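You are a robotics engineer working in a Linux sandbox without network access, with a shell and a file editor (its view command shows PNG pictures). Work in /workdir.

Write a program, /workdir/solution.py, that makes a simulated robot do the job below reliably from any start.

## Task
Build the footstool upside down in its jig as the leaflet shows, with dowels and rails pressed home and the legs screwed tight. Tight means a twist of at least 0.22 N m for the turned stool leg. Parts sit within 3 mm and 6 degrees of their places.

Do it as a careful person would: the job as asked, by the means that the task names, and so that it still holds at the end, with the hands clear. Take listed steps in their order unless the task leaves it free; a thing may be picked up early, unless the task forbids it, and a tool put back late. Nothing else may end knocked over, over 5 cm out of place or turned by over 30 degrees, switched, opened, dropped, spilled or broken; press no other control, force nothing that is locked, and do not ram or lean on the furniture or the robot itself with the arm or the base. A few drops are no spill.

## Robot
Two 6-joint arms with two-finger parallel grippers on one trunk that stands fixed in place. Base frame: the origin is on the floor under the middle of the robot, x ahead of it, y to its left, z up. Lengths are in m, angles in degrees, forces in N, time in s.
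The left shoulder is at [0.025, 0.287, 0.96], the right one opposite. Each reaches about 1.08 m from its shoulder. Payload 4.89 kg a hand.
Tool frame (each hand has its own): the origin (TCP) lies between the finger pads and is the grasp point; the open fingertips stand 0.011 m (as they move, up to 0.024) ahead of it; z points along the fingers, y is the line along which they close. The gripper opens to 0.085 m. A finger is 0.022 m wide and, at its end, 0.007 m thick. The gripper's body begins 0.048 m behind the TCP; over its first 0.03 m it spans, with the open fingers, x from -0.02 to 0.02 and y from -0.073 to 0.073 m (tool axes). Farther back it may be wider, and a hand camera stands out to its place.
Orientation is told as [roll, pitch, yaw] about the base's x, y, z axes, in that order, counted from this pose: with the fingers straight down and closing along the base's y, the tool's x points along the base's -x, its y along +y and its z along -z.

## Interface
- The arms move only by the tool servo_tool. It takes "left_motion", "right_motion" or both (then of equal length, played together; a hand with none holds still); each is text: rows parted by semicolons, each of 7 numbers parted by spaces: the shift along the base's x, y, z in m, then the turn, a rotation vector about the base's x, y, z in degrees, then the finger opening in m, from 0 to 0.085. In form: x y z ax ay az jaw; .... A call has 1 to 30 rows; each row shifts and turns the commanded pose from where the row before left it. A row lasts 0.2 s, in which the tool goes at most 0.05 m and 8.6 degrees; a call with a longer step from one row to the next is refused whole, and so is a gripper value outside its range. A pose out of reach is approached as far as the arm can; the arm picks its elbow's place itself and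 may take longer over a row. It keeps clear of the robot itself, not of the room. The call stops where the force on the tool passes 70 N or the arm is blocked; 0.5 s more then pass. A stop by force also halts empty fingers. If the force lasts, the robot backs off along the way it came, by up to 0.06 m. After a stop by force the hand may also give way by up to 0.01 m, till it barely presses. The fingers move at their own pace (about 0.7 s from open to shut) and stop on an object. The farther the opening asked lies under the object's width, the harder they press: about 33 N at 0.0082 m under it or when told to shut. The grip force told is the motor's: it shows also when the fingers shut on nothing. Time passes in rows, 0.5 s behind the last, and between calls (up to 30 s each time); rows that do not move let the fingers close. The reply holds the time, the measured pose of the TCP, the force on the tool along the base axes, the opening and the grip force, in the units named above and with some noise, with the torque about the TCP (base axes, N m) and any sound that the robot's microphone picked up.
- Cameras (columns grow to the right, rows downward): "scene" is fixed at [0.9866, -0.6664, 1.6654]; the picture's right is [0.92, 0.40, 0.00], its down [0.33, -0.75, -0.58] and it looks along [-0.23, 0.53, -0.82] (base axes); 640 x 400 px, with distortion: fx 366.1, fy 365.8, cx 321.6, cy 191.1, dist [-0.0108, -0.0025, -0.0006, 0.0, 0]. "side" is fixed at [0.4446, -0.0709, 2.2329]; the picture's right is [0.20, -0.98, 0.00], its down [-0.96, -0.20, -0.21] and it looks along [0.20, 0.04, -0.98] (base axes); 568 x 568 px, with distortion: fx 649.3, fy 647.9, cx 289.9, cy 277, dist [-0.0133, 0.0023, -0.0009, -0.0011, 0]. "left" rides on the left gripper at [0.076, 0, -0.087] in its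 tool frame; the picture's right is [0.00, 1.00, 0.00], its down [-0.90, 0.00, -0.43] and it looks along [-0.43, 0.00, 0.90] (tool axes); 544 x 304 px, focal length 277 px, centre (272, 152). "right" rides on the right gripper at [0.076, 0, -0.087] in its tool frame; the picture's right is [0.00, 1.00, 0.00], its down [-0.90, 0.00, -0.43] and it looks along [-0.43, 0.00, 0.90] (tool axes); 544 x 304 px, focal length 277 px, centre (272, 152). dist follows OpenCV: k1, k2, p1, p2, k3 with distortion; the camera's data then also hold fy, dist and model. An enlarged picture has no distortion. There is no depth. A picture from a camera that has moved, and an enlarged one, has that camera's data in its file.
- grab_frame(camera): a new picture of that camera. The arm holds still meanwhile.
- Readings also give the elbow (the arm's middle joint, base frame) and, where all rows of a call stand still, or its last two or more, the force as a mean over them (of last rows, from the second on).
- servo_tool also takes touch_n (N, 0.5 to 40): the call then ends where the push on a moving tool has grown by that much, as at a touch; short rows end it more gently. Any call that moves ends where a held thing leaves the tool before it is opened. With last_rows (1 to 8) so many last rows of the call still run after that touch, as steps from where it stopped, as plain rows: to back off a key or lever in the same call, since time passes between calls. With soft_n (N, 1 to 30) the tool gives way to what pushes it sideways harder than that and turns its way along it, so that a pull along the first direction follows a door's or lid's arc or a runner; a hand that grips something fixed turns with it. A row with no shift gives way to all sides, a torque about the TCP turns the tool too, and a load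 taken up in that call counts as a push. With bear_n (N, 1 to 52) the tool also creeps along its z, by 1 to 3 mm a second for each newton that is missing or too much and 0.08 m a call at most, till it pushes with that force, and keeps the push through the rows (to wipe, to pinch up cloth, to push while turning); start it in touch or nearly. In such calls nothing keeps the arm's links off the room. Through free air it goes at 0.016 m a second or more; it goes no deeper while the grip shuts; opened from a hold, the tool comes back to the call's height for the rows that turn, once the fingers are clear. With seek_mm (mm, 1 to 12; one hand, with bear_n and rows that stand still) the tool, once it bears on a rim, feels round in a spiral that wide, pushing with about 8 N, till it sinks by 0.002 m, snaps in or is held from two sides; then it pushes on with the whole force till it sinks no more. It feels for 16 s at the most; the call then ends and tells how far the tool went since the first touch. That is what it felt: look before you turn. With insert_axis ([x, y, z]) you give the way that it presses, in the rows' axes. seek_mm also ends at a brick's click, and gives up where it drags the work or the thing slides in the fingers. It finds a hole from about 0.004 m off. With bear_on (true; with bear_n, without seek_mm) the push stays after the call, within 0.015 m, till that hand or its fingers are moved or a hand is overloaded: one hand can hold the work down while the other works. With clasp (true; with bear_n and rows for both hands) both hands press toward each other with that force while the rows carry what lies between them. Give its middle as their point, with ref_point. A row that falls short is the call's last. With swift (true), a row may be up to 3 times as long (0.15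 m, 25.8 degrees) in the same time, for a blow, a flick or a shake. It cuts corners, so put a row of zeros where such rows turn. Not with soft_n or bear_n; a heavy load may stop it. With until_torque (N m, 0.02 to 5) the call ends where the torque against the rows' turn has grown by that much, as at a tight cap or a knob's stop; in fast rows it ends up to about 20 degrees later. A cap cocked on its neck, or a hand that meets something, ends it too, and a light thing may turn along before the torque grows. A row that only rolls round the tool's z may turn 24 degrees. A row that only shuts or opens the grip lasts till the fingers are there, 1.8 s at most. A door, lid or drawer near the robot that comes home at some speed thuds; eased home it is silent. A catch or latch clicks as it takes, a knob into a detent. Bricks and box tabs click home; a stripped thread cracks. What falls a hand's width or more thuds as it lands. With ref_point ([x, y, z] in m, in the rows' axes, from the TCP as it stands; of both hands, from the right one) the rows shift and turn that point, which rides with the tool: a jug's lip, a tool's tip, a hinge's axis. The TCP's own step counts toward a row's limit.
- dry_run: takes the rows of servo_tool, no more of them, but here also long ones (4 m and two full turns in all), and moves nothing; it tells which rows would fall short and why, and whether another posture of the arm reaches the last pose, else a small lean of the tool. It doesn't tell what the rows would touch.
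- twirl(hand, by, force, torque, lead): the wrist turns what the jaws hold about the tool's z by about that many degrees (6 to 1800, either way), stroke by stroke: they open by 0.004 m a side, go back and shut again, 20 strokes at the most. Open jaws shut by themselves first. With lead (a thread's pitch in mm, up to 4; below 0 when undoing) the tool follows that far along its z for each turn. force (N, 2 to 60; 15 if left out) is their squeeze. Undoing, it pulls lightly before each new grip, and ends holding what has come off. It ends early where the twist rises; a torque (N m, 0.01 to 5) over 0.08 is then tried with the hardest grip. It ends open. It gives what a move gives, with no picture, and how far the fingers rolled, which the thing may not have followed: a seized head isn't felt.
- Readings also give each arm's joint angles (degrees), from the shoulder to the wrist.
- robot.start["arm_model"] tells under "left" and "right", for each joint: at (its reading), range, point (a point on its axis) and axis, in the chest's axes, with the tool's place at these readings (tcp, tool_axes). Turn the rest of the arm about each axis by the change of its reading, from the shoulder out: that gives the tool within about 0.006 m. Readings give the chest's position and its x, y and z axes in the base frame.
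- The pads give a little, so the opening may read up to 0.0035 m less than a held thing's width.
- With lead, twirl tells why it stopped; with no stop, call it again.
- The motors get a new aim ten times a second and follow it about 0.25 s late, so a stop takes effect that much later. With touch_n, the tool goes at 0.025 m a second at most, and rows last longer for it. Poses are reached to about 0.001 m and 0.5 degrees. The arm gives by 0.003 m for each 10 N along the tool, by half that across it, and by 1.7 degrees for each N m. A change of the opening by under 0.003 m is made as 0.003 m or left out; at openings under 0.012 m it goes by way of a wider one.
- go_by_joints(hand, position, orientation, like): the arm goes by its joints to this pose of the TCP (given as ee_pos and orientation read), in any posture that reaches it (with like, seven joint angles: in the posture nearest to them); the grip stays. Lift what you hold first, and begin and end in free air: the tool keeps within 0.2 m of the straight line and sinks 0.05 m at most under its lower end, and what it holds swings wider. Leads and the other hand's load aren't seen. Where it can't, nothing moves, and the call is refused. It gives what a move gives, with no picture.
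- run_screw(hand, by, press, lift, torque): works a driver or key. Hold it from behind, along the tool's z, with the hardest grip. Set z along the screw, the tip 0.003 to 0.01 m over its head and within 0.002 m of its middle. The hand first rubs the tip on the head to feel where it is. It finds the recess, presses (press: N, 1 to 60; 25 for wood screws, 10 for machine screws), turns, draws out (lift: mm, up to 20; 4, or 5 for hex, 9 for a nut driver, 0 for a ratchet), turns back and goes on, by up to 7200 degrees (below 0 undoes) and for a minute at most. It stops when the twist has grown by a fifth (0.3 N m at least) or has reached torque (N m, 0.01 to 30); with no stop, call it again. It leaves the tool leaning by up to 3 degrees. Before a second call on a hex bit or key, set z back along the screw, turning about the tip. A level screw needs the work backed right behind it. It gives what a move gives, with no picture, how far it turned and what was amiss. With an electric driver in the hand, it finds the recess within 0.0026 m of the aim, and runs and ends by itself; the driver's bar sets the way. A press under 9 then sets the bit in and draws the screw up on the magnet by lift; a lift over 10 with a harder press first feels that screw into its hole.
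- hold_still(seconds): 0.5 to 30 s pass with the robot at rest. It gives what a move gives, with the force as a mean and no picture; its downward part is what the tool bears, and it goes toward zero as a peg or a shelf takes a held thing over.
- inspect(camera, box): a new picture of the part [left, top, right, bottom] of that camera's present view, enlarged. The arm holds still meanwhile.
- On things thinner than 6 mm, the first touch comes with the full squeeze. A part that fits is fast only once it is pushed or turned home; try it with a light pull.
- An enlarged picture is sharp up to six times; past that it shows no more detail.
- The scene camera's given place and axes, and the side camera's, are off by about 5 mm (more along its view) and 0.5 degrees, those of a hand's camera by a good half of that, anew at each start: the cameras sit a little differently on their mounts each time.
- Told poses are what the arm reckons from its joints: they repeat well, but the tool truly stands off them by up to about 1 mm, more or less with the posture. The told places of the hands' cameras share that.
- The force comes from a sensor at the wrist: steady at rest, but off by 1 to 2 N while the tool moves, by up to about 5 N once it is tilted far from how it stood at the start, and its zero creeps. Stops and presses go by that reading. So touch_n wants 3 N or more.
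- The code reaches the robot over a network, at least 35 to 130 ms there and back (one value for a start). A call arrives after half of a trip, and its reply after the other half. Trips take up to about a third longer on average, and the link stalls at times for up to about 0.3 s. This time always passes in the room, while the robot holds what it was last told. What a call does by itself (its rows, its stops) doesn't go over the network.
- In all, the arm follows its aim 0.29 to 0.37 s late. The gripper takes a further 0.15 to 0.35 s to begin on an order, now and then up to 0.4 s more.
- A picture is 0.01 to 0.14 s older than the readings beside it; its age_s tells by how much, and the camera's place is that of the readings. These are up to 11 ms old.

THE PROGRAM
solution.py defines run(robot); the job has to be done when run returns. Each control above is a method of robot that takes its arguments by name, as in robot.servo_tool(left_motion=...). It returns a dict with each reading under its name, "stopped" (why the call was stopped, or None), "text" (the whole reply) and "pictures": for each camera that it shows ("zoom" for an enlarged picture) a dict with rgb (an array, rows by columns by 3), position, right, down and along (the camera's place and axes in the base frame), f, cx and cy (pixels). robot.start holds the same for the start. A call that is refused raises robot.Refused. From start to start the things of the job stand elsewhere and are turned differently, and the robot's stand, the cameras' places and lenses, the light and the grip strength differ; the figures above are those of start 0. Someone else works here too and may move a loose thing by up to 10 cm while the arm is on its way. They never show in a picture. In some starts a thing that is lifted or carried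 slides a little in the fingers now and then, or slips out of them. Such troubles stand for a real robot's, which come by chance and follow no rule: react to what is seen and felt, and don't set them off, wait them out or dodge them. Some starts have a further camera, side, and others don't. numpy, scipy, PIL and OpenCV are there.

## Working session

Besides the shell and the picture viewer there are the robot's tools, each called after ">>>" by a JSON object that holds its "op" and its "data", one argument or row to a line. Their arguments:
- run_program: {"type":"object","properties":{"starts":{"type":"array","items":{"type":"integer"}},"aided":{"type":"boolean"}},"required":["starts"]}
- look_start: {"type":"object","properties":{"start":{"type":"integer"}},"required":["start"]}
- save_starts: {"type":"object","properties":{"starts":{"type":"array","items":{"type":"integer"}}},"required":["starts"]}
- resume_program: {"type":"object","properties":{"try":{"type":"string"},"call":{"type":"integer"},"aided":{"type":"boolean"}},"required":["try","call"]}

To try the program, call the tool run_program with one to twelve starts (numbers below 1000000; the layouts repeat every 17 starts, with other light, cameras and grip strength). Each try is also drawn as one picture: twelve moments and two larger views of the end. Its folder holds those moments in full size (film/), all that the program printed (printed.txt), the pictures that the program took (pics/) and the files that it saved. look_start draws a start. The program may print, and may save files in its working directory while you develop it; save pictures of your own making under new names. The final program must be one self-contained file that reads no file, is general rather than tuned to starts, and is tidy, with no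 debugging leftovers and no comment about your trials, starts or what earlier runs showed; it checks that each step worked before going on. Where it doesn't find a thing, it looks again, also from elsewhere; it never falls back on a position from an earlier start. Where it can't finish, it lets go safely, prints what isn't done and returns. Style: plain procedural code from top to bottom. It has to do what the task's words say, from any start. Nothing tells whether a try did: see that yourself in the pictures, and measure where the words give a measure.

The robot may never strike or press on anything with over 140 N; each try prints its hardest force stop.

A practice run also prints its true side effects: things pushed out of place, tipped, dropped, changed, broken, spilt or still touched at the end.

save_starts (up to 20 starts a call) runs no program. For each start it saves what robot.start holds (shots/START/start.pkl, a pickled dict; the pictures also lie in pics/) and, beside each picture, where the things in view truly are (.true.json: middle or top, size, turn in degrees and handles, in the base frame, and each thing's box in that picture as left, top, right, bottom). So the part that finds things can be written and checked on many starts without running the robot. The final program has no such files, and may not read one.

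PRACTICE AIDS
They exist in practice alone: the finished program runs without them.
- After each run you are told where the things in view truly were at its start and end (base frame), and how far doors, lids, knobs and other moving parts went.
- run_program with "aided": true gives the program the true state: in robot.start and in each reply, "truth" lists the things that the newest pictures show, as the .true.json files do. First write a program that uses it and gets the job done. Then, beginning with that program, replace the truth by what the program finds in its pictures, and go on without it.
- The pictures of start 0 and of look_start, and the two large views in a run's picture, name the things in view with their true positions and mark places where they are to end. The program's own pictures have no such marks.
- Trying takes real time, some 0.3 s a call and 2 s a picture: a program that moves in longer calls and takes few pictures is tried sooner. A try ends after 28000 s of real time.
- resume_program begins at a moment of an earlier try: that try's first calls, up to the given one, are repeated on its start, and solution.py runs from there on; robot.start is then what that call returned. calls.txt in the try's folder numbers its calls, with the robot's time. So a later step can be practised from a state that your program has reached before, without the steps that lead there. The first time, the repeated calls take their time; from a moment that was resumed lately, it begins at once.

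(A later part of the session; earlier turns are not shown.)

```bash
cd /workdir; cat src/10_geometry.py src/20_robot.py
```

```text
"""Builds the footstool upside down in its jig: dowels, rails, corner blocks, legs.

The hand cameras are calibrated on the seat and find every part by fitting its outline in many
pictures. Grips and paths are checked against that model of the bench. While one hand sets a part,
the other one's camera watches from the side. Lengths are in metres, angles in degrees, and poses
are 4 x 4 matrices in the base frame.
"""
import functools
from types import SimpleNamespace

import cv2
import numpy as np
from scipy.spatial.transform import Rotation

HANDS = ("left", "right")
OTHER = {"left": "right", "right": "left"}
UP = np.array([0.0, 0.0, 1.0])
OPEN = 0.085
BENCH_HEIGHT = 0.74

# The kit, in the seat's frame: origin in the middle of its upturned face, y along its length.
SEAT_THICKNESS = 0.018
HOLES = [(a * x, b * y) for x, y in ((0.10, 0.07), (0.04, 0.13)) for a in (1, -1) for b in (1, -1)]
STUDS = [(a * 0.07, b * 0.10) for a in (1, -1) for b in (1, -1)]
STUD_HEIGHT = 0.043
DOWEL_HEIGHT = 0.0175
RAIL_HEIGHT = 0.034
BLOCK_HEIGHT = 0.031
LEG_LENGTH = 0.150
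THREAD_PITCH = 0.00125
TIGHT = 0.22

job = SimpleNamespace()


class Trouble(Exception):
    """A step did not work. It is raised with what went wrong, and where on the bench."""


# ---------------------------------------------------------------- geometry

def pose(position=(0, 0, 0), turn=(0, 0, 0)):
    """The pose with this position and this rotation vector."""
    result = np.eye(4)
    result[:3, :3] = Rotation.from_rotvec(turn, degrees=True).as_matrix()
    result[:3, 3] = position
    return result


def inverse(frame):
    return np.linalg.inv(frame)


def apply(frame, points):
    """Points carried by one pose, or by each of a stack of poses."""
    return np.asarray(points) @ np.swapaxes(frame[..., :3, :3], -1, -2) + (
        frame[..., None, :3, 3] if frame.ndim > 2 else frame[:3, 3])


def shifted(frame, by):
    result = frame.copy()
    result[..., :3, 3] += by
    return result


def turned(frame, turn, about):
    return pose(about, turn) @ pose(-np.asarray(about)) @ frame


def turn_between(start, end):
    return Rotation.from_matrix(end[:3, :3] @ start[:3, :3].T).as_rotvec(degrees=True)


def length(vectors):
    return np.linalg.norm(vectors, axis=-1)


def unit(vectors):
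    return vectors / np.maximum(length(vectors), 1e-12)[..., None]


def dot(a, b):
    return np.sum(a * b, axis=-1)


def circle(count):
    """Unit vectors spread evenly round the z axis."""
    angles = np.arange(count) * 2 * np.pi / count
    return np.stack([np.cos(angles), np.sin(angles), 0 * angles], axis=1)


def grid(*axes):
    return np.stack(np.meshgrid(*axes, indexing="ij"), axis=-1).reshape(-1, len(axes))


# ---------------------------------------------------------------- shapes

# A shape's solid is bounded by planes with these normals. Its edges are rows of a point, the
# edge's direction and the normals of the two faces that meet there.
FACETS = np.vstack([circle(16), unit(circle(16) + UP), unit(circle(16) - UP), UP, -UP])


def line_edges(start, end, face, other_face, spacing):
    count = max(3, int(length(end - start) / spacing))
    return [[start + (end - start) * (k + 0.5) / count, unit(end - start), face, other_face]
            for k in range(count)]


def ring_edges(middle, radius, face, other_face, count=20):
    """A level ring; the faces' normals are given as (outward, upward)."""
    return [[middle + radius * out, np.cross(UP, out), unit(face[0] * out + face[1] * UP),
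             unit(other_face[0] * out + other_face[1] * UP)] for out in circle(count)]


def bore_edges(middle, radius, chamfer, side=1):
    """The two rims of a chamfered hole in a face that looks up (side 1) or down (side -1)."""
    middle = np.array(middle, dtype=float)
    return (ring_edges(middle, radius + chamfer, (0, side), (0, side), 12)
            + ring_edges(middle - side * chamfer * UP, radius, (-1, side), (-1, side)))


def make_shape(corners, edges, core, profile=()):
    """Core points lie a little inside the shape, all over it."""
    return SimpleNamespace(corners=corners, radius=length(corners).max(), edges=np.array(edges), core=core,
                           bounds=(corners @ FACETS.T).max(axis=0), profile=np.array(profile))


def prism(outline, low, high, spacing=0.006, marks=()):
    """An upright prism over a counter-clockwise outline, with further edges on its faces."""
    ring = np.array([[x, y, 0.0] for x, y in outline])
    following = np.roll(ring, -1, axis=0)
    sides = unit(np.cross(following - ring, UP))
    edges = []
    for a, b, side, before in zip(ring, following, sides, np.roll(sides, 1, axis=0)):
        edges += line_edges(a + high * UP, b + high * UP, UP, side, spacing)
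        edges += line_edges(a + low * UP, b + low * UP, -UP, side, spacing)
        if side @ before < 0.8:
            edges += line_edges(a + low * UP, a + high * UP, side, before, 0.005)
    core = np.array([point - 0.002 * (face + other_face) for point, _, face, other_face in edges[::3]])
    return make_shape(np.vstack([ring + low * UP, ring + high * UP]), edges + list(marks), core)


def box(x, y, z, spacing=0.006, marks=()):
    outline = [(x / 2, y / 2), (-x / 2, y / 2), (-x / 2, -y / 2), (x / 2, -y / 2)]
    return prism(outline, -z / 2, z / 2, spacing, marks)


def lathe(outline, spacing, marks=()):
    """A turned shape from (height, radius) pairs; its profile holds these and their normals."""
    heights, radii = np.array(outline).T
    along = np.arange(heights[0] + spacing / 2, heights[-1], spacing)
    slope = (np.interp(along + 0.0003, heights, radii) - np.interp(along - 0.0003, heights, radii)) / 0.0006
    normals = unit(np.stack([np.ones_like(slope), -slope], axis=1))
    edges = (ring_edges(heights[0] * UP, radii[0], (0, -1), normals[0])
             + ring_edges(heights[-1] * UP, radii[-1], (0, 1), normals[-1]) + list(marks))
    corners = np.vstack([radius * circle(16) + height * UP for height, radius in outline])
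    profile = np.column_stack([along, np.interp(along, heights, radii), normals])
    core = np.vstack([(radius - 0.002) * circle(6) + height * UP for height, radius, _, _ in profile[1:-1:3]])
    return make_shape(corners, edges, core, profile)


def rail(size, holes):
    marks = [edge for x in (-holes, holes) for edge in bore_edges((x, 0, -RAIL_HEIGHT / 2), 0.0052, 0.001, -1)]
    return box(size, 0.02, RAIL_HEIGHT, 0.008, marks)


def seat():
    outline = [np.sign(circle(4)[k] + circle(4)[(k + 1) % 4])[:2] * (0.108, 0.138) + 0.012 * out[:2]
               for k in range(4) for out in np.roll(circle(16), -4 * k, axis=0)[:5]]
    marks = [edge for x, y in HOLES for edge in bore_edges((x, y, 0), 0.0051, 0.0012)]
    return prism(outline, -SEAT_THICKNESS, 0, 0.008, marks)


SHAPES = {
    "seat": seat(),
    "stud": lathe([(-STUD_HEIGHT / 2, 0.004), (STUD_HEIGHT / 2, 0.004)], 0.003),
    "stop": box(0.019, 0.044, 0.011),
    "dowel holder": box(0.076, 0.150, 0.0236, 0.008, [
        edge for x, y in grid((-0.0185, 0.0185), np.arange(-1.5, 2) * 0.037)
        for edge in ring_edges(np.array([x, y, 0.0118]), 0.0055, (0, 1), (0, 1), 8)]),
    "leg holder": box(0.267, 0.060, 0.018, 0.008),
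    "peg": lathe([(-0.005, 0.0033), (0.005, 0.0033)], 0.003),
    "leaflet": box(0.299, 0.422, 0.004, 0.012),
    "dowel": lathe([(-0.015, 0.004), (-0.0135, 0.005), (0.0135, 0.005), (0.015, 0.004)], 0.0015),
    "long rail": rail(0.280, 0.07),
    "short rail": rail(0.179, 0.04),
    "block": prism([(-0.0422, -0.0142), (0.0422, -0.0142), (0.0072, 0.0208), (-0.0072, 0.0208)],
                   -BLOCK_HEIGHT / 2, BLOCK_HEIGHT / 2, 0.004,
                   [edge for side in (1, -1)
                    for edge in bore_edges((0, 0, side * BLOCK_HEIGHT / 2), 0.0048, 0.001, side)]),
    "leg": lathe([(height / 1000 - LEG_LENGTH / 2, radius / 1000) for height, radius in (
        (0, 15.5), (3, 16.8), (8, 17.2), (17, 17.2), (21, 16.2), (26, 14.0), (31, 15.1), (38, 16.9),
        (46, 17.3), (55, 17.4), (118, 14.0), (128, 13.3), (136, 14.5), (143, 14.7), (150, 12.5))], 0.003),
}
PARTS = {"dowel": 8, "long rail": 2, "short rail": 2, "block": 4, "leg": 4}


def new_thing(kind, frame):
    return SimpleNamespace(kind=kind, shape=SHAPES[kind], pose=frame, score=1.0, fittings=[], tried=[], stances={})


def without(things, *left_out):
    return [thing for thing in things if not any(thing is other for other in left_out)]


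def stool():
    """The seat with its studs and the parts that are on it so far."""
    return [job.seat, *job.seat.fittings[:len(STUDS)], *(place.part for place in job.places if place.part)]


def loose(*kinds):
    return [thing for thing in without(job.things, *stool()) if thing.kind in (kinds or PARTS)]


def distance(thing, points):
    """How far points lie outside a thing; negative inside it."""
    return (apply(inverse(thing.pose), points) @ FACETS.T - thing.shape.bounds).max(axis=-1)


def hidden(points, eye, things):
    """Which points cannot be seen from the eye because one of the things is in the way."""
    result = np.zeros(len(points), dtype=bool)
    rays = points - eye
    for thing in things:
        to_middle = thing.pose[:3, 3] - eye
        share = np.clip(rays @ to_middle / dot(rays, rays), 0, 1)
        near = np.flatnonzero(length(share[:, None] * rays - to_middle) < thing.shape.radius)
        if len(near):
            room = thing.shape.bounds - 0.0003 - FACETS @ apply(inverse(thing.pose), eye)
            speed = rays[near] @ thing.pose[:3, :3] @ FACETS.T + 1e-12
            enter = np.where(speed < 0, room / speed, 0).max(axis=1)
            leave = np.where(speed > 0, room / speed, 1 - 0.001 / length(rays[near])[:, None]).min(axis=1)
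            result[near] |= enter < leave
    return result


# ---------------------------------------------------------------- the robot's body

BASE = {"left": np.array([0.06, 0.42, 0.96]), "right": np.array([0.06, -0.42, 0.96])}
MIRROR = {"left": -1, "right": 1}
UPPER_ARM, FOREARM, WRIST_OFFSET, WRIST, TOOL = 0.425, 0.392, 0.134, 0.100, 0.242
JOINT_RANGE = np.radians([[-100, -85, 9, 15, 25, -171], [100, 108, 158, 255, 155, 171]])
CAMERA = pose((0.0764, 0, -0.0866), (0, -25.5, 0)) @ pose(turn=(0, 0, 90))
FINGERS_DOWN = pose(turn=(0, 180, 0))


def arm_layout(hand, joints):
    """The tool's poses, and points along the arm's links, for rows of joint angles in radians."""
    swing, shoulder, elbow, pitch, tilt, roll = np.asarray(joints).T[..., None]
    side = MIRROR[hand]
    ahead = np.cos(swing) * (1, 0, 0) + np.sin(swing) * (0, side, 0)
    inward = side * np.cross(UP, ahead)
    lean = shoulder + elbow - pitch
    wrist_axis = np.cos(lean) * ahead - np.sin(lean) * UP
    z = np.cos(tilt) * inward - np.sin(tilt) * (np.cos(lean) * UP + np.sin(lean) * ahead)
    x = -np.cos(roll) * wrist_axis - side * np.sin(roll) * np.cross(z, wrist_axis)
    at_elbow = BASE[hand] + UPPER_ARM * (np.sin(shoulder) * ahead + np.cos(shoulder) * UP)
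    at_wrist = at_elbow + FOREARM * (np.sin(shoulder + elbow) * ahead + np.cos(shoulder + elbow) * UP)
    at_hand = at_wrist + WRIST_OFFSET * inward + WRIST * wrist_axis
    tools = np.zeros(x.shape[:-1] + (4, 4))
    tools[..., :3, :] = np.stack([x, np.cross(z, x), z, at_hand + TOOL * z], axis=-1)
    tools[..., 3, 3] = 1
    links = [(BASE[hand] + 0.138 * inward, at_elbow + 0.138 * inward, 0.065, 7),
             (at_elbow, at_wrist, 0.052, 9),
             (at_wrist - 0.03 * inward, at_wrist + 0.06 * inward, 0.05, 3),
             (at_hand - 0.13 * wrist_axis, at_hand - 0.05 * wrist_axis, 0.048, 3),
             (at_hand - 0.03 * z, at_hand + 0.06 * z, 0.047, 3)]
    centres = np.stack([a + (b - a) * k for a, b, _, count in links for k in np.linspace(0, 1, count)], axis=-2)
    return tools, centres, np.concatenate([[radius] * count for _, _, radius, count in links])


def solve_arm(hand, tools):
    """Joint angles for a stack of tool poses, with the elbow up, and which of them can be reached."""
    side, z = MIRROR[hand], tools[..., :3, 2]
    at_hand = tools[..., :3, 3] - TOOL * z - BASE[hand]
    swing = (np.arctan2(side * at_hand[..., 1], at_hand[..., 0])
             - np.arcsin(np.minimum(WRIST_OFFSET / length(at_hand[..., :2]), 1)))
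    ahead = np.stack([np.cos(swing), side * np.sin(swing), 0 * swing], axis=-1)
    tilt = np.arccos(np.clip(side * dot(z, np.cross(UP, ahead)), -1, 1))
    lean = np.arctan2(-dot(z, ahead), -z[..., 2])
    out, high = dot(at_hand, ahead) - WRIST * np.cos(lean), at_hand[..., 2] + WRIST * np.sin(lean)
    elbow = np.arccos(np.clip((out ** 2 + high ** 2 - UPPER_ARM ** 2 - FOREARM ** 2)
                              / (2 * UPPER_ARM * FOREARM), -1, 1))
    shoulder = np.arctan2(out, high) - np.arctan2(FOREARM * np.sin(elbow), UPPER_ARM + FOREARM * np.cos(elbow))
    wrist_axis = np.cos(lean)[..., None] * ahead - np.sin(lean)[..., None] * UP
    x = tools[..., :3, 0]
    roll = np.arctan2(-side * dot(x, np.cross(z, wrist_axis)), -dot(x, wrist_axis))
    joints = np.stack([swing, shoulder, elbow, shoulder + elbow - lean, tilt, roll], axis=-1)
    return joints, np.all((joints > JOINT_RANGE[0]) & (joints < JOINT_RANGE[1]), axis=-1)


def fingertip(opening):
    """How far the fingertips stand ahead of the TCP."""
    return np.sqrt(0.057 ** 2 - (opening / 2 - 0.0054) ** 2) - 0.0327


def packed(low, high, radius):
    """Balls (x, y, z, radius) that fill a box, and its corners as points."""
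    axes = [np.linspace(a + radius, b - radius, int(np.ceil(max(b - a - 2 * radius, 0) / (1.5 * radius) - 0.01)) + 1)
            for a, b in zip(low, high)]
    return np.vstack([grid(*axes, [radius]), grid(*zip(low, high), [0])])


@functools.lru_cache(None)
def gripper_balls(opening):
    """The gripper as balls in its tool frame."""
    y, tip = opening / 2, fingertip(opening)
    elbow = np.array([0, 0.056 + 0.1 * opening, -0.064 - 0.27 * opening, 0.009])
    knuckle = np.array([0, y + 0.024, tip - 0.048, 0.009])
    finger = np.vstack([packed((-0.011, y, tip - 0.0375), (0.011, y + 0.007, tip), 0.0035),
                        packed((-0.0105, y + 0.003, tip - 0.04), (0.0105, y + 0.013, tip - 0.007), 0.005),
                        packed((-0.018, y + 0.002, tip - 0.056), (0.018, y + 0.018, tip - 0.039), 0.008),
                        np.linspace(knuckle, elbow, 5),
                        grid((-0.011, 0.011), [(y + 0.02) / 2], [(tip - 0.135) / 2], [0.009])])
    return np.vstack([finger, finger * (1, -1, 1, 1),
                      [(0, 0, -0.066, 0.02), (0, 0.02, -0.072, 0.022), (0, -0.02, -0.072, 0.022)],
                      grid([0], (-0.025, 0.025), [-0.09], [0.021]), grid([0], [0], (-0.125, -0.15), [0.042]),
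                      packed((-0.054, -0.018, -0.124), (-0.03, 0.018, -0.082), 0.012),
                      [(0.082, 0, -0.1, 0.021), (0.055, 0, -0.115, 0.01)]])


def robot_balls(hand):
    """One arm with its gripper, where it is now, as balls in the base frame."""
    _, centres, radii = arm_layout(hand, joints_now(hand))
    balls = gripper_balls(job.reading[hand + "_grip_width"])
    return np.vstack([centres, apply(tool_now(hand), balls[:, :3])]), np.concatenate([radii, balls[:, 3]])


def clearance(centres, radii, things, limit=0.03):
    """For each row of balls, the least gap between them and the things, up to the limit."""
    flat, sizes = centres.reshape(-1, 3), np.broadcast_to(radii, centres.shape[:-1]).ravel()
    gaps, lows, highs = np.full(len(flat), limit), flat.T - sizes - limit, flat.T + sizes + limit
    for thing in things:
        corners = apply(thing.pose, thing.shape.corners).T
        near = np.flatnonzero(lows[2] < corners[2].max())
        for k in (1, 0):
            near = near[(lows[k, near] < corners[k].max()) & (highs[k, near] > corners[k].min())]
        if len(near):
            gaps[near] = np.minimum(gaps[near], distance(thing, flat[near]) - sizes[near])
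    return gaps.reshape(centres.shape[:-1]).min(axis=-1)


def bench_clearance(centres, radii):
    """For each row of balls, the least gap between them and the bench top."""
    ahead_of_bench = job.bench_front - centres[..., 0]
    return (np.maximum(centres[..., 2] - job.bench_z, ahead_of_bench) - radii).min(axis=-1)


def arm_clearance(hand, joints, opening, things, load=None, other_arm=True):
    """For rows of joint angles, how clear the arm, its gripper and a load (points) are of everything."""
    tools, links, link_radii = arm_layout(hand, joints)
    points, sizes = gripper_balls(opening)[:, :3], gripper_balls(opening)[:, 3]
    coarse, sizes = sizes > 0.0075, sizes + 0.003 * (points[:, 2] < -0.02)
    if load is not None:
        points, sizes = np.vstack([points, load]), np.append(sizes, np.full(len(load), 0.002))
        coarse = np.append(coarse, np.arange(len(load)) % 4 == 0)
    in_hand = apply(tools, points)
    centres, radii = np.concatenate([links, in_hand], axis=1), np.append(link_radii + 0.008, sizes)
    gaps = [clearance(centres, radii, things), bench_clearance(centres, radii),
            balls_apart(in_hand[:, coarse], sizes[coarse], links[:, :17], link_radii[:17])]
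    if other_arm:
        theirs, their_sizes = robot_balls(OTHER[hand])
        coarse, their_coarse = np.append(link_radii > 0, coarse), their_sizes > 0.0075
        gaps.append(balls_apart(centres[:, coarse], radii[coarse],
                                theirs[None, their_coarse], their_sizes[their_coarse]) - 0.025)
    return np.min(gaps, axis=0)


def balls_apart(centres, radii, other_centres, other_radii):
    """For rows of two sets of balls, the least gap between the sets."""
    squares = (dot(centres, centres)[:, :, None] + dot(other_centres, other_centres)[:, None]
               - 2 * centres @ other_centres.transpose(0, 2, 1))
    return (np.sqrt(np.abs(squares)) - radii[:, None] - other_radii).min(axis=(1, 2))


# ---------------------------------------------------------------- moving

def tool_now(hand):
    frame = pose(job.reading[hand + "_ee_pos"])
    frame[:3, :3] = Rotation.from_euler("xyz", job.reading[hand + "_orientation"], degrees=True).as_matrix()
    return frame @ FINGERS_DOWN


def joints_now(hand):
    return solve_arm(hand, tool_now(hand))[0]


def force_now(hand):
    return np.array(job.reading[hand + "_force"])


def holds(hand):
    return job.hold is not None and job.hold.hand == hand


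def send(hand, steps, **options):
    """Plays rows of shift and turn, and tells why they were stopped, if they were."""
    for first in range(0, len(steps), 30):
        rows = "; ".join(" ".join(f"{value:.6f}" for value in (*step, job.opening[hand]))
                         for step in steps[first:first + 30])
        job.reading = job.robot.servo_tool(**{hand + "_motion": rows}, **options)
        stopped, hold = job.reading["stopped"], job.hold
        if hold:
            hold.part.pose = tool_now(hold.hand) @ inverse(hold.grip)
            if "left the tool" in (stopped or "") or job.reading[hold.hand + "_grip_width"] < hold.width - 0.006:
                job.hold, job.things = None, without(job.things, hold.part)
                raise Trouble(f"a {hold.part.kind} slipped out of the fingers", hold.part.pose[:3, 3])
        if stopped:
            return stopped
    return None


def still(rows):
    return [np.zeros(6)] * rows


def steps_through(tools, stride=0.035, swing=7.5):
    """Rows that lead straight from each pose to the next."""
    steps = []
    for start, end in zip(tools, tools[1:]):
        step = np.concatenate([end[:3, 3] - start[:3, 3], turn_between(start, end)])
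        count = int(max(length(step[:3]) / stride, length(step[3:]) / swing)) + 1
        steps += [step / count] * count
    return steps


def move(hand, tool, stride=0.02, **options):
    """Moves the tool straight to a pose."""
    return send(hand, steps_through([tool_now(hand), tool], stride) + still(1), **options)


def set_opening(hand, opening):
    job.opening[hand] = opening
    send(hand, still(3))


def between(hand, start, end, stride):
    """Joint angles evenly along a joint-space line, with the tool about a stride apart."""
    tools = arm_layout(hand, np.linspace(start, end, 9))[0]
    travel = length(np.diff(tools[:, :3, 3], axis=0)).max() / stride
    swing = max(length(turn_between(a, b)) for a, b in zip(tools, tools[1:])) / (stride * 220)
    return np.linspace(start, end, int(8 * max(travel, swing)) + 2)


def raised(hand, joints, rise):
    """Joint angles with the tool higher, and drawn in as far as the arm's reach needs."""
    tool = arm_layout(hand, joints)[0]
    inward = unit((BASE[hand] - tool[:3, 3]) * (1, 1, 0))
    options, reached = solve_arm(hand, np.array([shifted(tool, rise * UP + k * inward)
                                                 for k in np.arange(0, 0.2, 0.01)]))
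    return options[reached.argmax()] if reached.any() else joints


def find_path(hand, start, goal, opening, things, load=None, other_arm=True):
    """The corners of a clear path in joint space, or None. A load stays low and over the bench; an empty
    hand crosses above all the parts, as they may have been moved."""
    ends = arm_layout(hand, [start, goal])[0][:, :3, 3]
    end_gaps = arm_clearance(hand, [start, goal], opening, things, load, other_arm)
    crosses = load is None and length(ends[1, :2] - ends[0, :2]) > 0.12
    least = np.maximum(job.bench_z + LEG_LENGTH + 0.06 - ends[:, 2], 0) * crosses
    rises = (0, 0.03, 0.06, 0.1, 0.15, 0.21, 0.28)
    lifted = {(k, rise): raised(hand, end, least[k] + rise) if least[k] + rise else end
              for k, end in enumerate((start, goal)) for rise in rises}
    routes = [[start, lifted[0, a], lifted[1, b], goal] for a, b in sorted(grid(rises, rises).tolist(), key=sum)]
    for _ in range(60):
        first, last = (lifted[k, job.chance.choice(rises[:5])] for k in (0, 1))
        detour = np.clip((first + last) / 2 + job.chance.normal(0, (0.15, 0.15, 0.3, 0.3, 0.2, 0.6)), *JOINT_RANGE)
        routes.append([start, first, detour, last, goal])
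    verdicts = {}

    def stretch_is_clear(a, b, margin):
        key = a.tobytes(), b.tobytes()
        if key not in verdicts:
            joints = between(hand, a, b, 0.012)
            tools = arm_layout(hand, joints)[0]
            allowed = (end_gaps - 0.002 + 0.1 * length(tools[:, None, :3, 3] - ends)).min(axis=1)
            verdicts[key] = arm_clearance(hand, joints, opening, things, load, other_arm), allowed, tools
        gaps, allowed, tools = verdicts[key]
        over_bench = load is None or tools[:, 0, 3].min() > min(job.bench_front + 0.06, ends[:, 0].min() - 0.03)
        return over_bench and np.all(gaps >= np.minimum(allowed, margin))

    for margin in (0.025, 0.01):
        for route in routes:
            route = [corner for k, corner in enumerate(route) if k == 0 or np.any(corner != route[k - 1])]
            if all(stretch_is_clear(a, b, margin) for a, b in zip(route, route[1:])):
                return route
    return None


def load_of(part, grip):
    """Points all over a part, in the frame of the tool that grips it."""
    return apply(inverse(grip), part.shape.core)


def go(hand, tool):
    """Takes the tool to a pose if there is a clear path, and tells whether there was."""
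    goal, reached = solve_arm(hand, tool)
    opening, things, load = max(job.opening[hand], job.reading[hand + "_grip_width"]), job.things, None
    if holds(hand):
        things, load = without(things, job.hold.part), load_of(job.hold.part, job.hold.grip)
    if not reached or arm_clearance(hand, [goal], opening, [], load)[0] < 0:
        return False
    route = find_path(hand, joints_now(hand), goal, opening, things, load)
    if route is None:
        return False
    steps = []
    for a, b in zip(route, route[1:]):
        steps += steps_through(arm_layout(hand, between(hand, a, b, 0.03))[0]) + still(1)
    stopped = send(hand, steps)
    if stopped or length(tool_now(hand)[:3, 3] - tool[:3, 3]) > 0.01:
        raise Trouble(f"the {hand} arm did not get through: {stopped}", tool_now(hand)[:3, 3])
    return True


def park(hand):
    """Draws a hand back to its own side, short of the bench."""
    tool = pose((0.45, -0.5 * MIRROR[hand], job.bench_z + 0.3)) @ FINGERS_DOWN
    return length(tool_now(hand)[:3, 3] - tool[:3, 3]) < 0.02 or go(hand, tool)


def travel(hand, tool, room=0.0):
    """Takes the tool to a pose; the other arm makes way if it is in the path or leaves too little room."""
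    crowded = room and arm_clearance(hand, [solve_arm(hand, tool)[0]], job.opening[hand], [])[0] < room
    if (crowded or not go(hand, tool)) and not (park(OTHER[hand]) and go(hand, tool)):
        raise Trouble(f"the {hand} arm has no clear way", tool[:3, 3])


def aim_camera(hand, eyes, target):
    """Takes the camera to the first of the places that it can reach, looking at the target."""
    rolls = np.arange(-180, 180, 15)
    mounts = np.array([pose(turn=(0, 0, roll)) @ pose(turn=(-6, 0, 0)) @ inverse(CAMERA) for roll in rolls])
    for eye in eyes:
        along = unit(np.asarray(target) - eye)
        right = unit(np.cross((1, 0, 0.01) if along[2] < -0.75 else UP, along))
        camera = pose(eye)
        camera[:3, :3] = np.column_stack([right, np.cross(along, right), along])
        joints, reached = solve_arm(hand, camera @ mounts)
        if reached.any():
            reached[reached] = arm_clearance(hand, joints[reached], job.opening[hand], job.things) > 0.02
            cost = 0.3 * (length(joints - joints_now(hand)) + np.abs(np.sin(np.radians(rolls))))
            cost += np.abs(joints[:, 4] - np.pi / 2)
            if reached.any() and go(hand, camera @ mounts[np.where(reached, cost, np.inf).argmin()]):
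                return True
    return False
```

```bash
cd /workdir; cat src/30_views.py src/40_fitting.py src/50_finding.py
```

```text
# ---------------------------------------------------------------- pictures

def camera_pose(view):
    return view.correction @ view.told @ job.mount[view.hand]


def project(view, points):
    """Pixels and depths of points."""
    local = apply(inverse(camera_pose(view)), points)
    depth = np.maximum(local[..., 2], 1e-4)
    return view.focal * local[..., :2] / depth[..., None] + view.centre, depth


def sample(image, pixels):
    """The image's values at pixels; zero outside it."""
    flat = np.resize(pixels.astype(np.float32), (pixels.size // 2048 + 1, 1024, 2))
    values = cv2.remap(image, flat, None, cv2.INTER_LINEAR).reshape(-1, *image.shape[2:])
    return values[:pixels.size // 2].reshape(pixels.shape[:-1] + image.shape[2:])


def read_picture(hand, picture):
    """A view: the picture's tones, slopes and warmth of colour, and how far off the robot covers it."""
    told = np.eye(4)
    told[:3, :3] = Rotation.from_matrix(np.column_stack([picture[k] for k in ("right", "down", "along")])).as_matrix()
    told[:3, 3] = tool_now(hand)[:3, 3] - apply(told, inverse(CAMERA)[:3, 3])
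    rgb = cv2.GaussianBlur(picture["rgb"].astype(np.float32), (0, 0), 0.7)
    view = SimpleNamespace(hand=hand, told=told, correction=np.eye(4), focal=picture["f"],
                           centre=np.array([picture["cx"], picture["cy"]]) - 0.5)
    view.tones = np.log(rgb + 40)
    level = cv2.GaussianBlur(rgb.mean(axis=2), (0, 0), 1.5)[..., None] + 40
    view.slopes = [cv2.Sobel(rgb, cv2.CV_32F, k, 1 - k, scale=1 / 8) / level for k in (1, 0)]
    view.robot = np.full(rgb.shape[:2], 9.0, dtype=np.float32)
    centres, radii = map(np.concatenate, zip(*map(robot_balls, HANDS)))
    depths = project(view, centres)[1]
    for k in np.argsort(-depths):
        if depths[k] > radii[k] + 0.012:
            rim = unit(np.cross(centres[k] - told[:3, 3], circle(12) @ told[:3, :3].T))
            outline = project(view, centres[k] + rim * (1.1 * radii[k] + 0.0015))[0]
            cv2.fillConvexPoly(view.robot, np.int32(np.clip(outline, -5000, 5000)), float(depths[k] - radii[k]))
    view.warmth = np.log((rgb[..., 0] + 4) / (rgb[..., 2] + 4))
    view.seen = view.robot > 8
    sort_colours(view)
    return view


def sort_colours(view):
    """Three masks: where the view is free of the robot, where it shows bare bench and where wood."""
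    warmth = view.warmth - job.bench_warmth[view.hand]
    view.masks = np.float32(np.dstack([view.seen, view.seen & (warmth < 0.22), view.seen & (warmth > 0.46)]))


def look(hand, target=None, radius=0.0):
    """A new view from a hand's camera; with a target, enlarged to a ball of that radius round it."""
    if target is None:
        return read_picture(hand, job.robot.grab_frame(camera=hand)["pictures"][hand])
    plain = job.plain[hand]
    size = np.array(plain["rgb"].shape[1::-1], dtype=float)
    local = apply(inverse(tool_now(hand) @ CAMERA @ job.mount[hand]), target)
    middle = plain["f"] * local[:2] / local[2] + (plain["cx"], plain["cy"])
    half = size / 2 * np.clip(plain["f"] * radius / local[2] / (size[1] / 2), 1 / 6, 1)
    middle = np.clip(middle, half, size - half)
    reply = job.robot.inspect(camera=hand, box=[*(middle - half).tolist(), *(middle + half).tolist()])
    return read_picture(hand, reply["pictures"]["zoom"])


def sweep(lanes, rows):
    """Views of the bench from above: for each lane (y) and row (the camera's x, the x looked at)."""
    views = []
    for hand in HANDS:
        own = [y for y in lanes if (y > 0.03) == (hand == "left")]
        if own:
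            park(OTHER[hand])
        for k, (x, looked_at, aside) in enumerate(rows):
            for y in own[::1 if k % 2 else -1]:
                eyes = [np.array([x - back, y + aside, job.bench_z + 0.41]) for back in (0, 0.04, 0.08)]
                if aim_camera(hand, eyes, (looked_at, y + aside, job.bench_z)):
                    views.append(look(hand))
    return views


def look_round(point, height, hands=HANDS):
    """Views of a point from several sides."""
    views = []
    for hand in hands:
        park(OTHER[hand])
        toward = unit((BASE[hand] - point) * (1, 1, 0))
        for yaw in (-55, 55) if len(hands) > 1 else (-110, -40, 40, 110):
            eyes = [point + apply(pose(turn=(0, 0, share * yaw)), 0.6 * rise * toward) + rise * UP
                    for rise in (height, height + 0.06, height + 0.12) for share in (1, 0.7)]
            if aim_camera(hand, eyes, point):
                views.append(look(hand))
    return views


# ---------------------------------------------------------------- fitting shapes to pictures

# How far from the outline edges are sought, round by round.
REACHES = (0.003, 0.002, 0.001, 0.0005)


def outline(thing, eye):
    """Points and directions of those edges and contours of a thing that face the eye."""
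    eye = apply(inverse(thing.pose), eye)
    points, tangents, face, other_face = thing.shape.edges.transpose(1, 0, 2)
    to_eye = unit(eye - points)
    facing = np.maximum(dot(face, to_eye), dot(other_face, to_eye)) > 0.08
    points, tangents = [points[facing]], [tangents[facing]]
    if len(thing.shape.profile):
        height, radius, outward, upward = thing.shape.profile.T[..., None]
        toward = unit(eye * (1, 1, 0))
        share = (radius - upward * (eye[2] - height) / outward) / (length(eye[:2]) + 1e-9)
        seen = np.abs(share[:, 0]) < 0.95
        for side in (1, -1):
            out = share * toward + side * np.sqrt(np.maximum(1 - share ** 2, 0)) * np.cross(UP, toward)
            points.append((radius * out + height * UP)[seen])
            tangents.append((outward * UP - upward * out)[seen])
    return apply(thing.pose, np.vstack(points)), np.vstack(tangents) @ thing.pose[:3, :3].T


def visible_outline(thing, view, things):
    """The outline that a view shows, as points and the normals of their planes of sight."""
    eye = camera_pose(view)[:3, 3]
    points, tangents = outline(thing, eye)
    pixels, depths = project(view, points)
    normals = np.cross(unit(points - eye), tangents)
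    keep = (length(normals) > 0.3) & np.all((pixels > 4) & (pixels < np.array(view.seen.shape[::-1]) - 5), axis=1)
    keep[keep] = view.robot[tuple(np.int32(pixels[keep, ::-1].T + 0.5))] > depths[keep] - 0.002
    if keep.any():
        keep[keep] = ~hidden(points[keep], eye, without(things, thing))
    return points[keep], unit(normals[keep])


def edge_matches(view, points, normals, reach):
    """Looks across each outline point for the nearest edge in the picture.

    Gives the normals in pixels per metre, the edges' offsets in pixels and how plain they are (0 to 1)."""
    pixels, depths = project(view, points)
    across = normals @ camera_pose(view)[:3, :2]
    scale = view.focal / depths / length(across)
    across = unit(across)
    width = np.clip(reach * scale, 1.0, 12)[:, None]
    steps = np.arange(-np.ceil(2 * width.max()) - 1, np.ceil(2 * width.max()) + 1.1, 0.75)
    dx, dy = (sample(slope, pixels[:, None] + steps[:, None] * across[:, None]) for slope in view.slopes)
    nx, ny = across.T[..., None, None]
    contrast, askew = length(dx * nx + dy * ny), length(dx * ny - dy * nx)
    before, at, after = contrast[:, :-2], contrast[:, 1:-1], contrast[:, 2:]
    offsets = steps[1:-1] + 0.375 * (after - before) / np.maximum(2 * at - before - after, 1e-9)
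    plain = np.maximum(at - 1.5 * askew[:, 1:-1], 0) * ((at >= before) & (at > after))
    plain = plain ** 2 / (plain ** 2 + 0.025 ** 2)
    best = np.arange(len(points)), (plain * np.exp(-0.5 * (steps[1:-1] / width) ** 2)).argmax(axis=1)
    return normals * scale[:, None], np.where(plain[best] > 0, offsets[best], 0), plain[best]


def twist_rows(points, normals, frame):
    """How a shift and a turn in a frame's axes, about its origin, move outline points across their edges."""
    normals = normals @ frame[:3, :3]
    return np.hstack([normals, np.radians(np.cross(apply(inverse(frame), points), normals))])


def twist_of(frame):
    return np.concatenate([frame[:3, 3], turn_between(np.eye(4), frame)])


def robust_step(rows, offsets, weights, spread, drift, tolerance):
    """Least squares that shuns outliers; the unknowns, already off by drift, stay within about spread."""
    step = np.zeros(rows.shape[1])
    for _ in range(4):
        weighted = rows.T * weights / (1 + ((offsets - rows @ step) / tolerance) ** 2) ** 2
        step = np.linalg.solve(weighted @ rows + np.diag(spread ** -2.0), weighted @ offsets - drift / spread ** 2)
    return step


def best_motion(group, views, things, spread, reaches, frame):
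    """The motion that puts a rigid group of things on its edges in the views.

    The spread is how far it may go along and about the frame's axes. The score tells how much of the
    outline is then seen, and the firmness the same for the direction of motion that is shown worst."""
    spread, moved = np.array(spread, dtype=float), np.eye(4)
    others = without(things, *group)
    for reach in reaches:
        copies = [new_thing(thing.kind, frame @ moved @ inverse(frame) @ thing.pose) for thing in group]
        found = [(points, *edge_matches(view, points, normals, reach))
                 for view in views for thing in copies if in_view(view, thing)
                 for points, normals in [visible_outline(thing, view, others + copies)] if len(points)]
        if not found:
            return SimpleNamespace(motion=np.eye(4), score=0.0, firmness=0.0, evidence=0)
        points, normals, offsets, plain = map(np.concatenate, zip(*found))
        rows = twist_rows(points, normals, frame)
        step = robust_step(rows, offsets, plain, spread, twist_of(moved), np.maximum(2 * reach * length(normals), 1.2))
        moved = pose(step[:3], step[3:]) @ moved
    support = plain * np.exp(-((offsets - rows @ step) / (0.8 + 0.0005 * length(normals))) ** 4)
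    shown, possible = ((rows.T * weights) @ rows + np.diag(spread ** -2.0) for weights in (support, 1))
    return SimpleNamespace(motion=frame @ moved @ inverse(frame), score=support.sum() / (len(points) + 15),
                           firmness=np.linalg.eigvals(np.linalg.solve(possible, shown)).real.min(),
                           evidence=len(points))


def fit(thing, views, spread, reaches=REACHES, frame=None):
    """A copy of a thing, moved onto its edges. Its score falls where bare bench shows through it."""
    frame = pose(thing.pose[:3, 3]) if frame is None else frame
    result = best_motion([thing], views, job.things, spread, reaches, frame)
    fitted = new_thing(thing.kind, result.motion @ thing.pose)
    fitted.score = result.score - 2 * bench_share(fitted, views)
    fitted.firmness, fitted.evidence = result.firmness, result.evidence
    return fitted


def in_view(view, thing):
    pixel, depth = project(view, thing.pose[:3, 3])
    margin = view.focal * thing.shape.radius / depth
    return depth > 0.02 and np.all((pixel > -margin) & (pixel < np.array(view.seen.shape[::-1]) + margin))


def bench_share(thing, views):
    """How much of the room that a thing should fill shows bare bench in the views."""
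    points = apply(thing.pose, thing.shape.core)
    seen, bench, _ = sum((sample(view.masks, project(view, points)[0]).sum(axis=0)
                          for view in views if in_view(view, thing)), np.zeros(3))
    return bench / (seen + 5)


def calibrate(seat_thing, views):
    """Finds how the cameras sit on their mounts, together with the seat's pose."""
    spread = np.array([0.01, 0.01, 0.01, 0.01, 0.01, 2] + [0.005, 0.005, 0.008, 0.5, 0.5, 0.5] * 2)
    for reach in (0.006, 0.005, 0.004, 0.003, 0.002, 0.002, 0.001, 0.001, 0.0005, 0.0005):
        found = []
        for view in views:
            points, normals = visible_outline(seat_thing, view, job.things)
            if len(points):
                normals, offsets, plain = edge_matches(view, points, normals, reach)
                rows = np.zeros((len(points), 3, 6))
                rows[:, 0] = twist_rows(points, normals, seat_thing.pose)
                rows[:, 1 + HANDS.index(view.hand)] = -twist_rows(points, normals, camera_pose(view))
                found.append((rows.reshape(-1, 18), offsets, plain, np.maximum(2 * reach * length(normals), 1.2)))
        rows, offsets, plain, tolerance = map(np.concatenate, zip(*found))
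        drift = np.concatenate([np.zeros(6)] + [twist_of(job.mount[hand]) for hand in HANDS])
        seat_step, *mount_steps = (pose(*step) for step in
                                   robust_step(rows, offsets, plain, spread, drift, tolerance).reshape(3, 2, 3))
        seat_thing.pose = seat_thing.pose @ seat_step
        job.mount = {hand: job.mount[hand] @ step for hand, step in zip(HANDS, mount_steps)}


# ---------------------------------------------------------------- finding things on the bench

# The bench is mapped in cells; a map's rows run along x and its columns along y.
CELL = 0.0015
MAP_CORNER = np.array([0.45, -0.85])
MAP_SIZE = (620, 1180)

# How each kind may rest: its turn from upright, the turn after which it looks the same from above,
# and how far its pose may differ from that (along and about x, y and z).
LEVEL = (0.004, 0.004, 0.0015, 0.2, 0.2, 4)
UPRIGHT = (0.004, 0.004, 0.0015, 3, 3, 4)
LOOSE = (0.005, 0.005, 0.005, 8, 8, 8)
RESTS = {
    "seat": [((0, 0, 0), 180, LEVEL)],
    "leaflet": [((0, -60, 0), 90, (0.01, 0.01, 0.01, 0.2, 4, 2))],
    "leg holder": [((0, 0, 0), 180, LEVEL)],
    "dowel holder": [((0, 0, 0), 180, LEVEL)],
    "long rail": [((0, 0, 0), 180, UPRIGHT), ((90, 0, 0), 360, LOOSE)],
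    "short rail": [((0, 0, 0), 180, UPRIGHT), ((90, 0, 0), 360, LOOSE)],
    "leg": [((0, 0, 0), 1, UPRIGHT), ((0, 91, 0), 360, LOOSE), ((180, 0, 0), 1, UPRIGHT)],
    "block": [((0, 0, 0), 360, UPRIGHT), ((90, 0, 0), 180, LOOSE), ((-84.9, 35.2, 35.2), 360, LOOSE)],
    "dowel": [((0, 0, 0), 1, LOOSE), ((0, 90, 0), 180, LOOSE)],
}
SUPPORTS = (0, 0.011, 0.018, 0.024, 0.032)


def cells(points):
    """The map's rows and columns at these places."""
    return np.clip(np.int32((points[..., :2] - MAP_CORNER) / CELL + 0.5), 0, np.array(MAP_SIZE) - 1)


def level_map(views, z):
    """What the views show at one height: where a thing could be, and the edges there, as doubled angles."""
    seen, bench, wood, first, second = np.zeros((5, *MAP_SIZE), dtype=np.float32)
    for view in views:
        camera = camera_pose(view)
        corners = (grid((0, view.seen.shape[1]), (0, view.seen.shape[0])) - view.centre) / view.focal
        rays = np.column_stack([corners, np.ones(4)]) @ camera[:3, :3].T
        reach = np.clip(rays * (camera[2, 3] - z) / np.maximum(-rays[:, 2:], 0.01), -0.6, 0.6)
        low, high = (pick(cells(camera[:3, 3] + reach), axis=0) for pick in (np.min, np.max))
        if np.all(high - low > 5):
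            lens = np.array([[view.focal, 0, view.centre[0]], [0, view.focal, view.centre[1]], [0, 0, 1]])
            x, y = MAP_CORNER + low * CELL
            to_view = lens @ inverse(camera)[:3] @ np.array([[0, CELL, x], [CELL, 0, y], [0, 0, z], [0, 0, 1]])
            tones, masks = (cv2.warpPerspective(image, to_view, (high - low)[::-1].tolist(),
                                                flags=cv2.INTER_LINEAR | cv2.WARP_INVERSE_MAP)
                            for image in (view.tones, view.masks))
            dx, dy = (cv2.Sobel(tones, cv2.CV_32F, k, 1 - k, scale=1 / 8) for k in (0, 1))
            xx, yy, xy = (cv2.transform(product, np.ones((1, 3))) for product in (dx * dx, dy * dy, dx * dy))
            masks = cv2.split(masks)
            weight = cv2.erode(masks[0], np.ones((5, 5))) / (xx + yy + 0.05 ** 2)
            for total, share in zip((seen, bench, wood, first, second), (*masks, (xx - yy) * weight, 2 * xy * weight)):
                total[low[0]:high[0], low[1]:high[1]] += share
    bare = bench > 0.3 + 0.12 * seen
    return SimpleNamespace(room=(seen > 0.9) & ~bare, bare=bare, wood=wood / (seen + 0.1),
                           edges=np.dstack([first / (seen + 1), second / (seen + 1)]))


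def find_bench(views):
    """Notes the bench top's colour in each camera, how far each cell lies inside it, and its front edge."""
    job.bench_warmth = {hand: np.median([np.percentile(view.warmth[view.seen], 20)
                                         for view in views if view.hand == hand]) for hand in HANDS}
    for view in views:
        sort_colours(view)
    bare = cv2.morphologyEx(np.uint8(level_map(views, job.bench_z).bare), cv2.MORPH_OPEN, np.ones((31, 31)))
    patches = [rim for rim in cv2.findContours(bare, cv2.RETR_EXTERNAL, cv2.CHAIN_APPROX_SIMPLE)[0]
               if cv2.contourArea(rim) * CELL ** 2 > 0.02]
    if not patches:
        raise Trouble("the bench is not to be seen", None)
    top = cv2.fillConvexPoly(np.zeros_like(bare), np.int32(cv2.boxPoints(cv2.minAreaRect(np.vstack(patches)))), 1)
    job.inset = cv2.distanceTransform(np.pad(top, 1), cv2.DIST_L2, 5)[1:-1, 1:-1] * CELL
    job.bench_front = MAP_CORNER[0] + CELL * np.flatnonzero(top.any(axis=1))[0]


def height_map(things):
    """How high the things stand over the bench, cell by cell."""
    heights = np.zeros(MAP_SIZE, dtype=np.float32)
    for thing in sorted(things, key=top_of):
        footprint = cv2.convexHull(cells(apply(thing.pose, thing.shape.corners))[:, ::-1].copy())
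        cv2.fillConvexPoly(heights, footprint, top_of(thing) - job.bench_z)
    return heights


def top_of(thing):
    return apply(thing.pose, thing.shape.corners)[:, 2].max()


def bottom_of(thing):
    return apply(thing.pose, thing.shape.corners)[:, 2].min()


def proposals(kind, rest, support, spots, levels, count):
    """The poses, at the given spots and resting at the support's height, whose outline shows best."""
    turn, period, _ = rest
    thing = new_thing(kind, pose(turn=turn))
    thing.pose[2, 3] = job.bench_z + support - bottom_of(thing)
    points, tangents = outline(thing, np.array([0.001, 0.002, 100.0]))
    z = points[:, 2].min() if kind == "leaflet" else np.median(points[:, 2])
    keep = (np.abs(points[:, 2] - z) < 0.008) & (np.abs(tangents[:, 2]) < 0.8)
    points, tangents = (part[keep][::keep.sum() // 50 + 1] for part in (points, tangents))
    core = apply(thing.pose, thing.shape.core)
    core = core[np.abs(core[:, 2] - z) < 0.013]
    core = core[::len(core) // 24 + 1] * (0.9, 0.9, 1)
    level, stride = levels(round(z / 0.003) * 0.003), min(1 + int(thing.shape.radius / 0.06), 2)
    middle = np.zeros(3) if kind != "leaflet" else points.mean(axis=0) * (1, 1, 0)
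    spots = np.argwhere((spots & (cv2.dilate(np.uint8(level.room), np.ones((3, 3))) > 0))[::stride, ::stride]) * stride
    places, spots = spots * CELL + MAP_CORNER, spots @ (MAP_SIZE[1], 1)
    edges = cv2.GaussianBlur(level.edges, (0, 0), 0.6 * stride).view(np.complex64)
    best, yaws = np.zeros(len(spots)), np.zeros(len(spots))

    def around(image, chosen, offsets):
        steps = np.int32(np.round(offsets[:, :2] / CELL)) @ (MAP_SIZE[1], 1)
        return image.take(spots[chosen, None] + steps, mode="clip")

    for yaw in np.arange(-period // 2, period // 2, min(np.degrees(1.6 * stride * CELL / thing.shape.radius), 15)):
        spin = pose(turn=(0, 0, yaw))
        fits = np.arange(len(spots))
        for probes in (core[::5], core):
            fits = fits[around(level.room, fits, apply(spin, probes - middle)).mean(axis=1) > 0.7]
        across = np.complex64(-(unit(apply(spin, tangents)[:, :2]) @ (1, -1j)) ** 2)
        scores = (around(edges, fits, apply(spin, points - middle)) @ across).real / len(points)
        better = scores > best[fits]
        best[fits[better]], yaws[fits[better]] = scores[better], yaw
    found = []
    while len(found) < count and len(best) and best.max() > 0.1:
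        k = best.argmax()
        found.append((best[k], pose((*places[k], 0), (0, 0, yaws[k])) @ pose(-middle) @ thing.pose))
        best[length(places - places[k]) < min(0.5 * thing.shape.radius, 0.015)] = 0
    return found


def with_fittings(thing):
    """A thing with what is fixed to it: the seat's studs and the jig's stops, or a holder's pegs."""
    fittings = []
    if thing.kind == "seat":
        fittings += [("stud", pose((x, y, STUD_HEIGHT / 2))) for x, y in STUDS]
        fittings += [("stop", pose((x, y, -0.0125))) for x, y in grid((-0.1315, 0.1315), (-0.045, 0.045))]
        fittings += [("stop", pose((x, y, -0.0125), (0, 0, 90))) for x, y in grid((-0.05, 0.05), (-0.1615, 0.1615))]
    if thing.kind == "leg holder":
        fittings += [("peg", pose((x, 0, 0.014))) for x in np.arange(-1.5, 2) * 0.068]
    thing.fittings = [new_thing(kind, thing.pose @ place) for kind, place in fittings]
    return [thing] + thing.fittings


def overlaps(thing, things):
    """Whether a thing reaches well into one of the others."""
    def inside(a, b):
        return np.mean(distance(a, apply(b.pose, b.shape.core)) < -0.001) > 0.08
    return any(inside(thing, other) or inside(other, thing) for other in things if other.kind != "peg"
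               and length(other.pose[:3, 3] - thing.pose[:3, 3]) < other.shape.radius + thing.shape.radius)


def candidates(kind, rests, supports, lean, views, levels, area, count):
    """Things of a kind, resting in one of these ways at one of these heights, fitted to the views."""
    heights = height_map([thing for thing in job.things if thing.kind != "leg" or is_upright(thing)])
    things = []
    for rest in rests:
        spans_things = kind == "leg" and rest[2] is LOOSE
        found = []
        for support in supports if kind in PARTS else (0,):
            spots = heights < support + 0.004 if spans_things else np.abs(heights - support) < 0.003
            spots &= area & (job.inset > (0.06 if kind == "leaflet" else 0))
            if spots.any():
                found += proposals(kind, rest, support, spots, levels, count)
        for _, frame in sorted(found, key=lambda pair: -pair[0])[:2 * count]:
            things.append(settle(kind, frame, rest[2], views))
            if lean and kind in PARTS and rest is rests[0]:
                top = np.array([*frame[:2, 3], top_of(new_thing(kind, frame))])
                angle = min(np.degrees(0.012 / SHAPES[kind].radius), 28)
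                things += [settle(kind, turned(frame, angle * axis, top), LOOSE, views) for axis in circle(6)]
    return sorted(things, key=lambda thing: -thing.score)


def is_upright(thing):
    return abs(thing.pose[2, 2]) > 0.99


def settle(kind, frame, spread, views):
    """A thing fitted from a rough pose. A part that has sunk into the bench loses score."""
    thing = fit(new_thing(kind, frame), views, spread, (max(0.04 * SHAPES[kind].radius, 0.003), 0.003, 0.0015, 0.0005))
    thing.score -= (kind in PARTS) * 50 * max(job.bench_z - bottom_of(thing) - 0.002, 0)
    return thing


def missing(kind):
    return PARTS.get(kind, 1) - sum(thing.kind == kind for thing in job.things)


def identify(views, area, thorough):
    """Adds the things that the model of the bench lacks, the plainest first."""
    levels = functools.lru_cache(None)(lambda z: level_map(views, z))
    for least_score, rests, supports, lean in ((0.56, 1, SUPPORTS[:1], False), (0.56, 2, SUPPORTS, False),
                                               (0.42 if thorough else 0.54, 3, SUPPORTS, True)):
        for kind in filter(missing, RESTS):
            for thing in candidates(kind, RESTS[kind][:rests], supports, lean, views, levels, area, missing(kind) + 3):
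                if missing(kind) and thing.score > least_score and not overlaps(thing, job.things):
                    job.things += with_fittings(thing)
```

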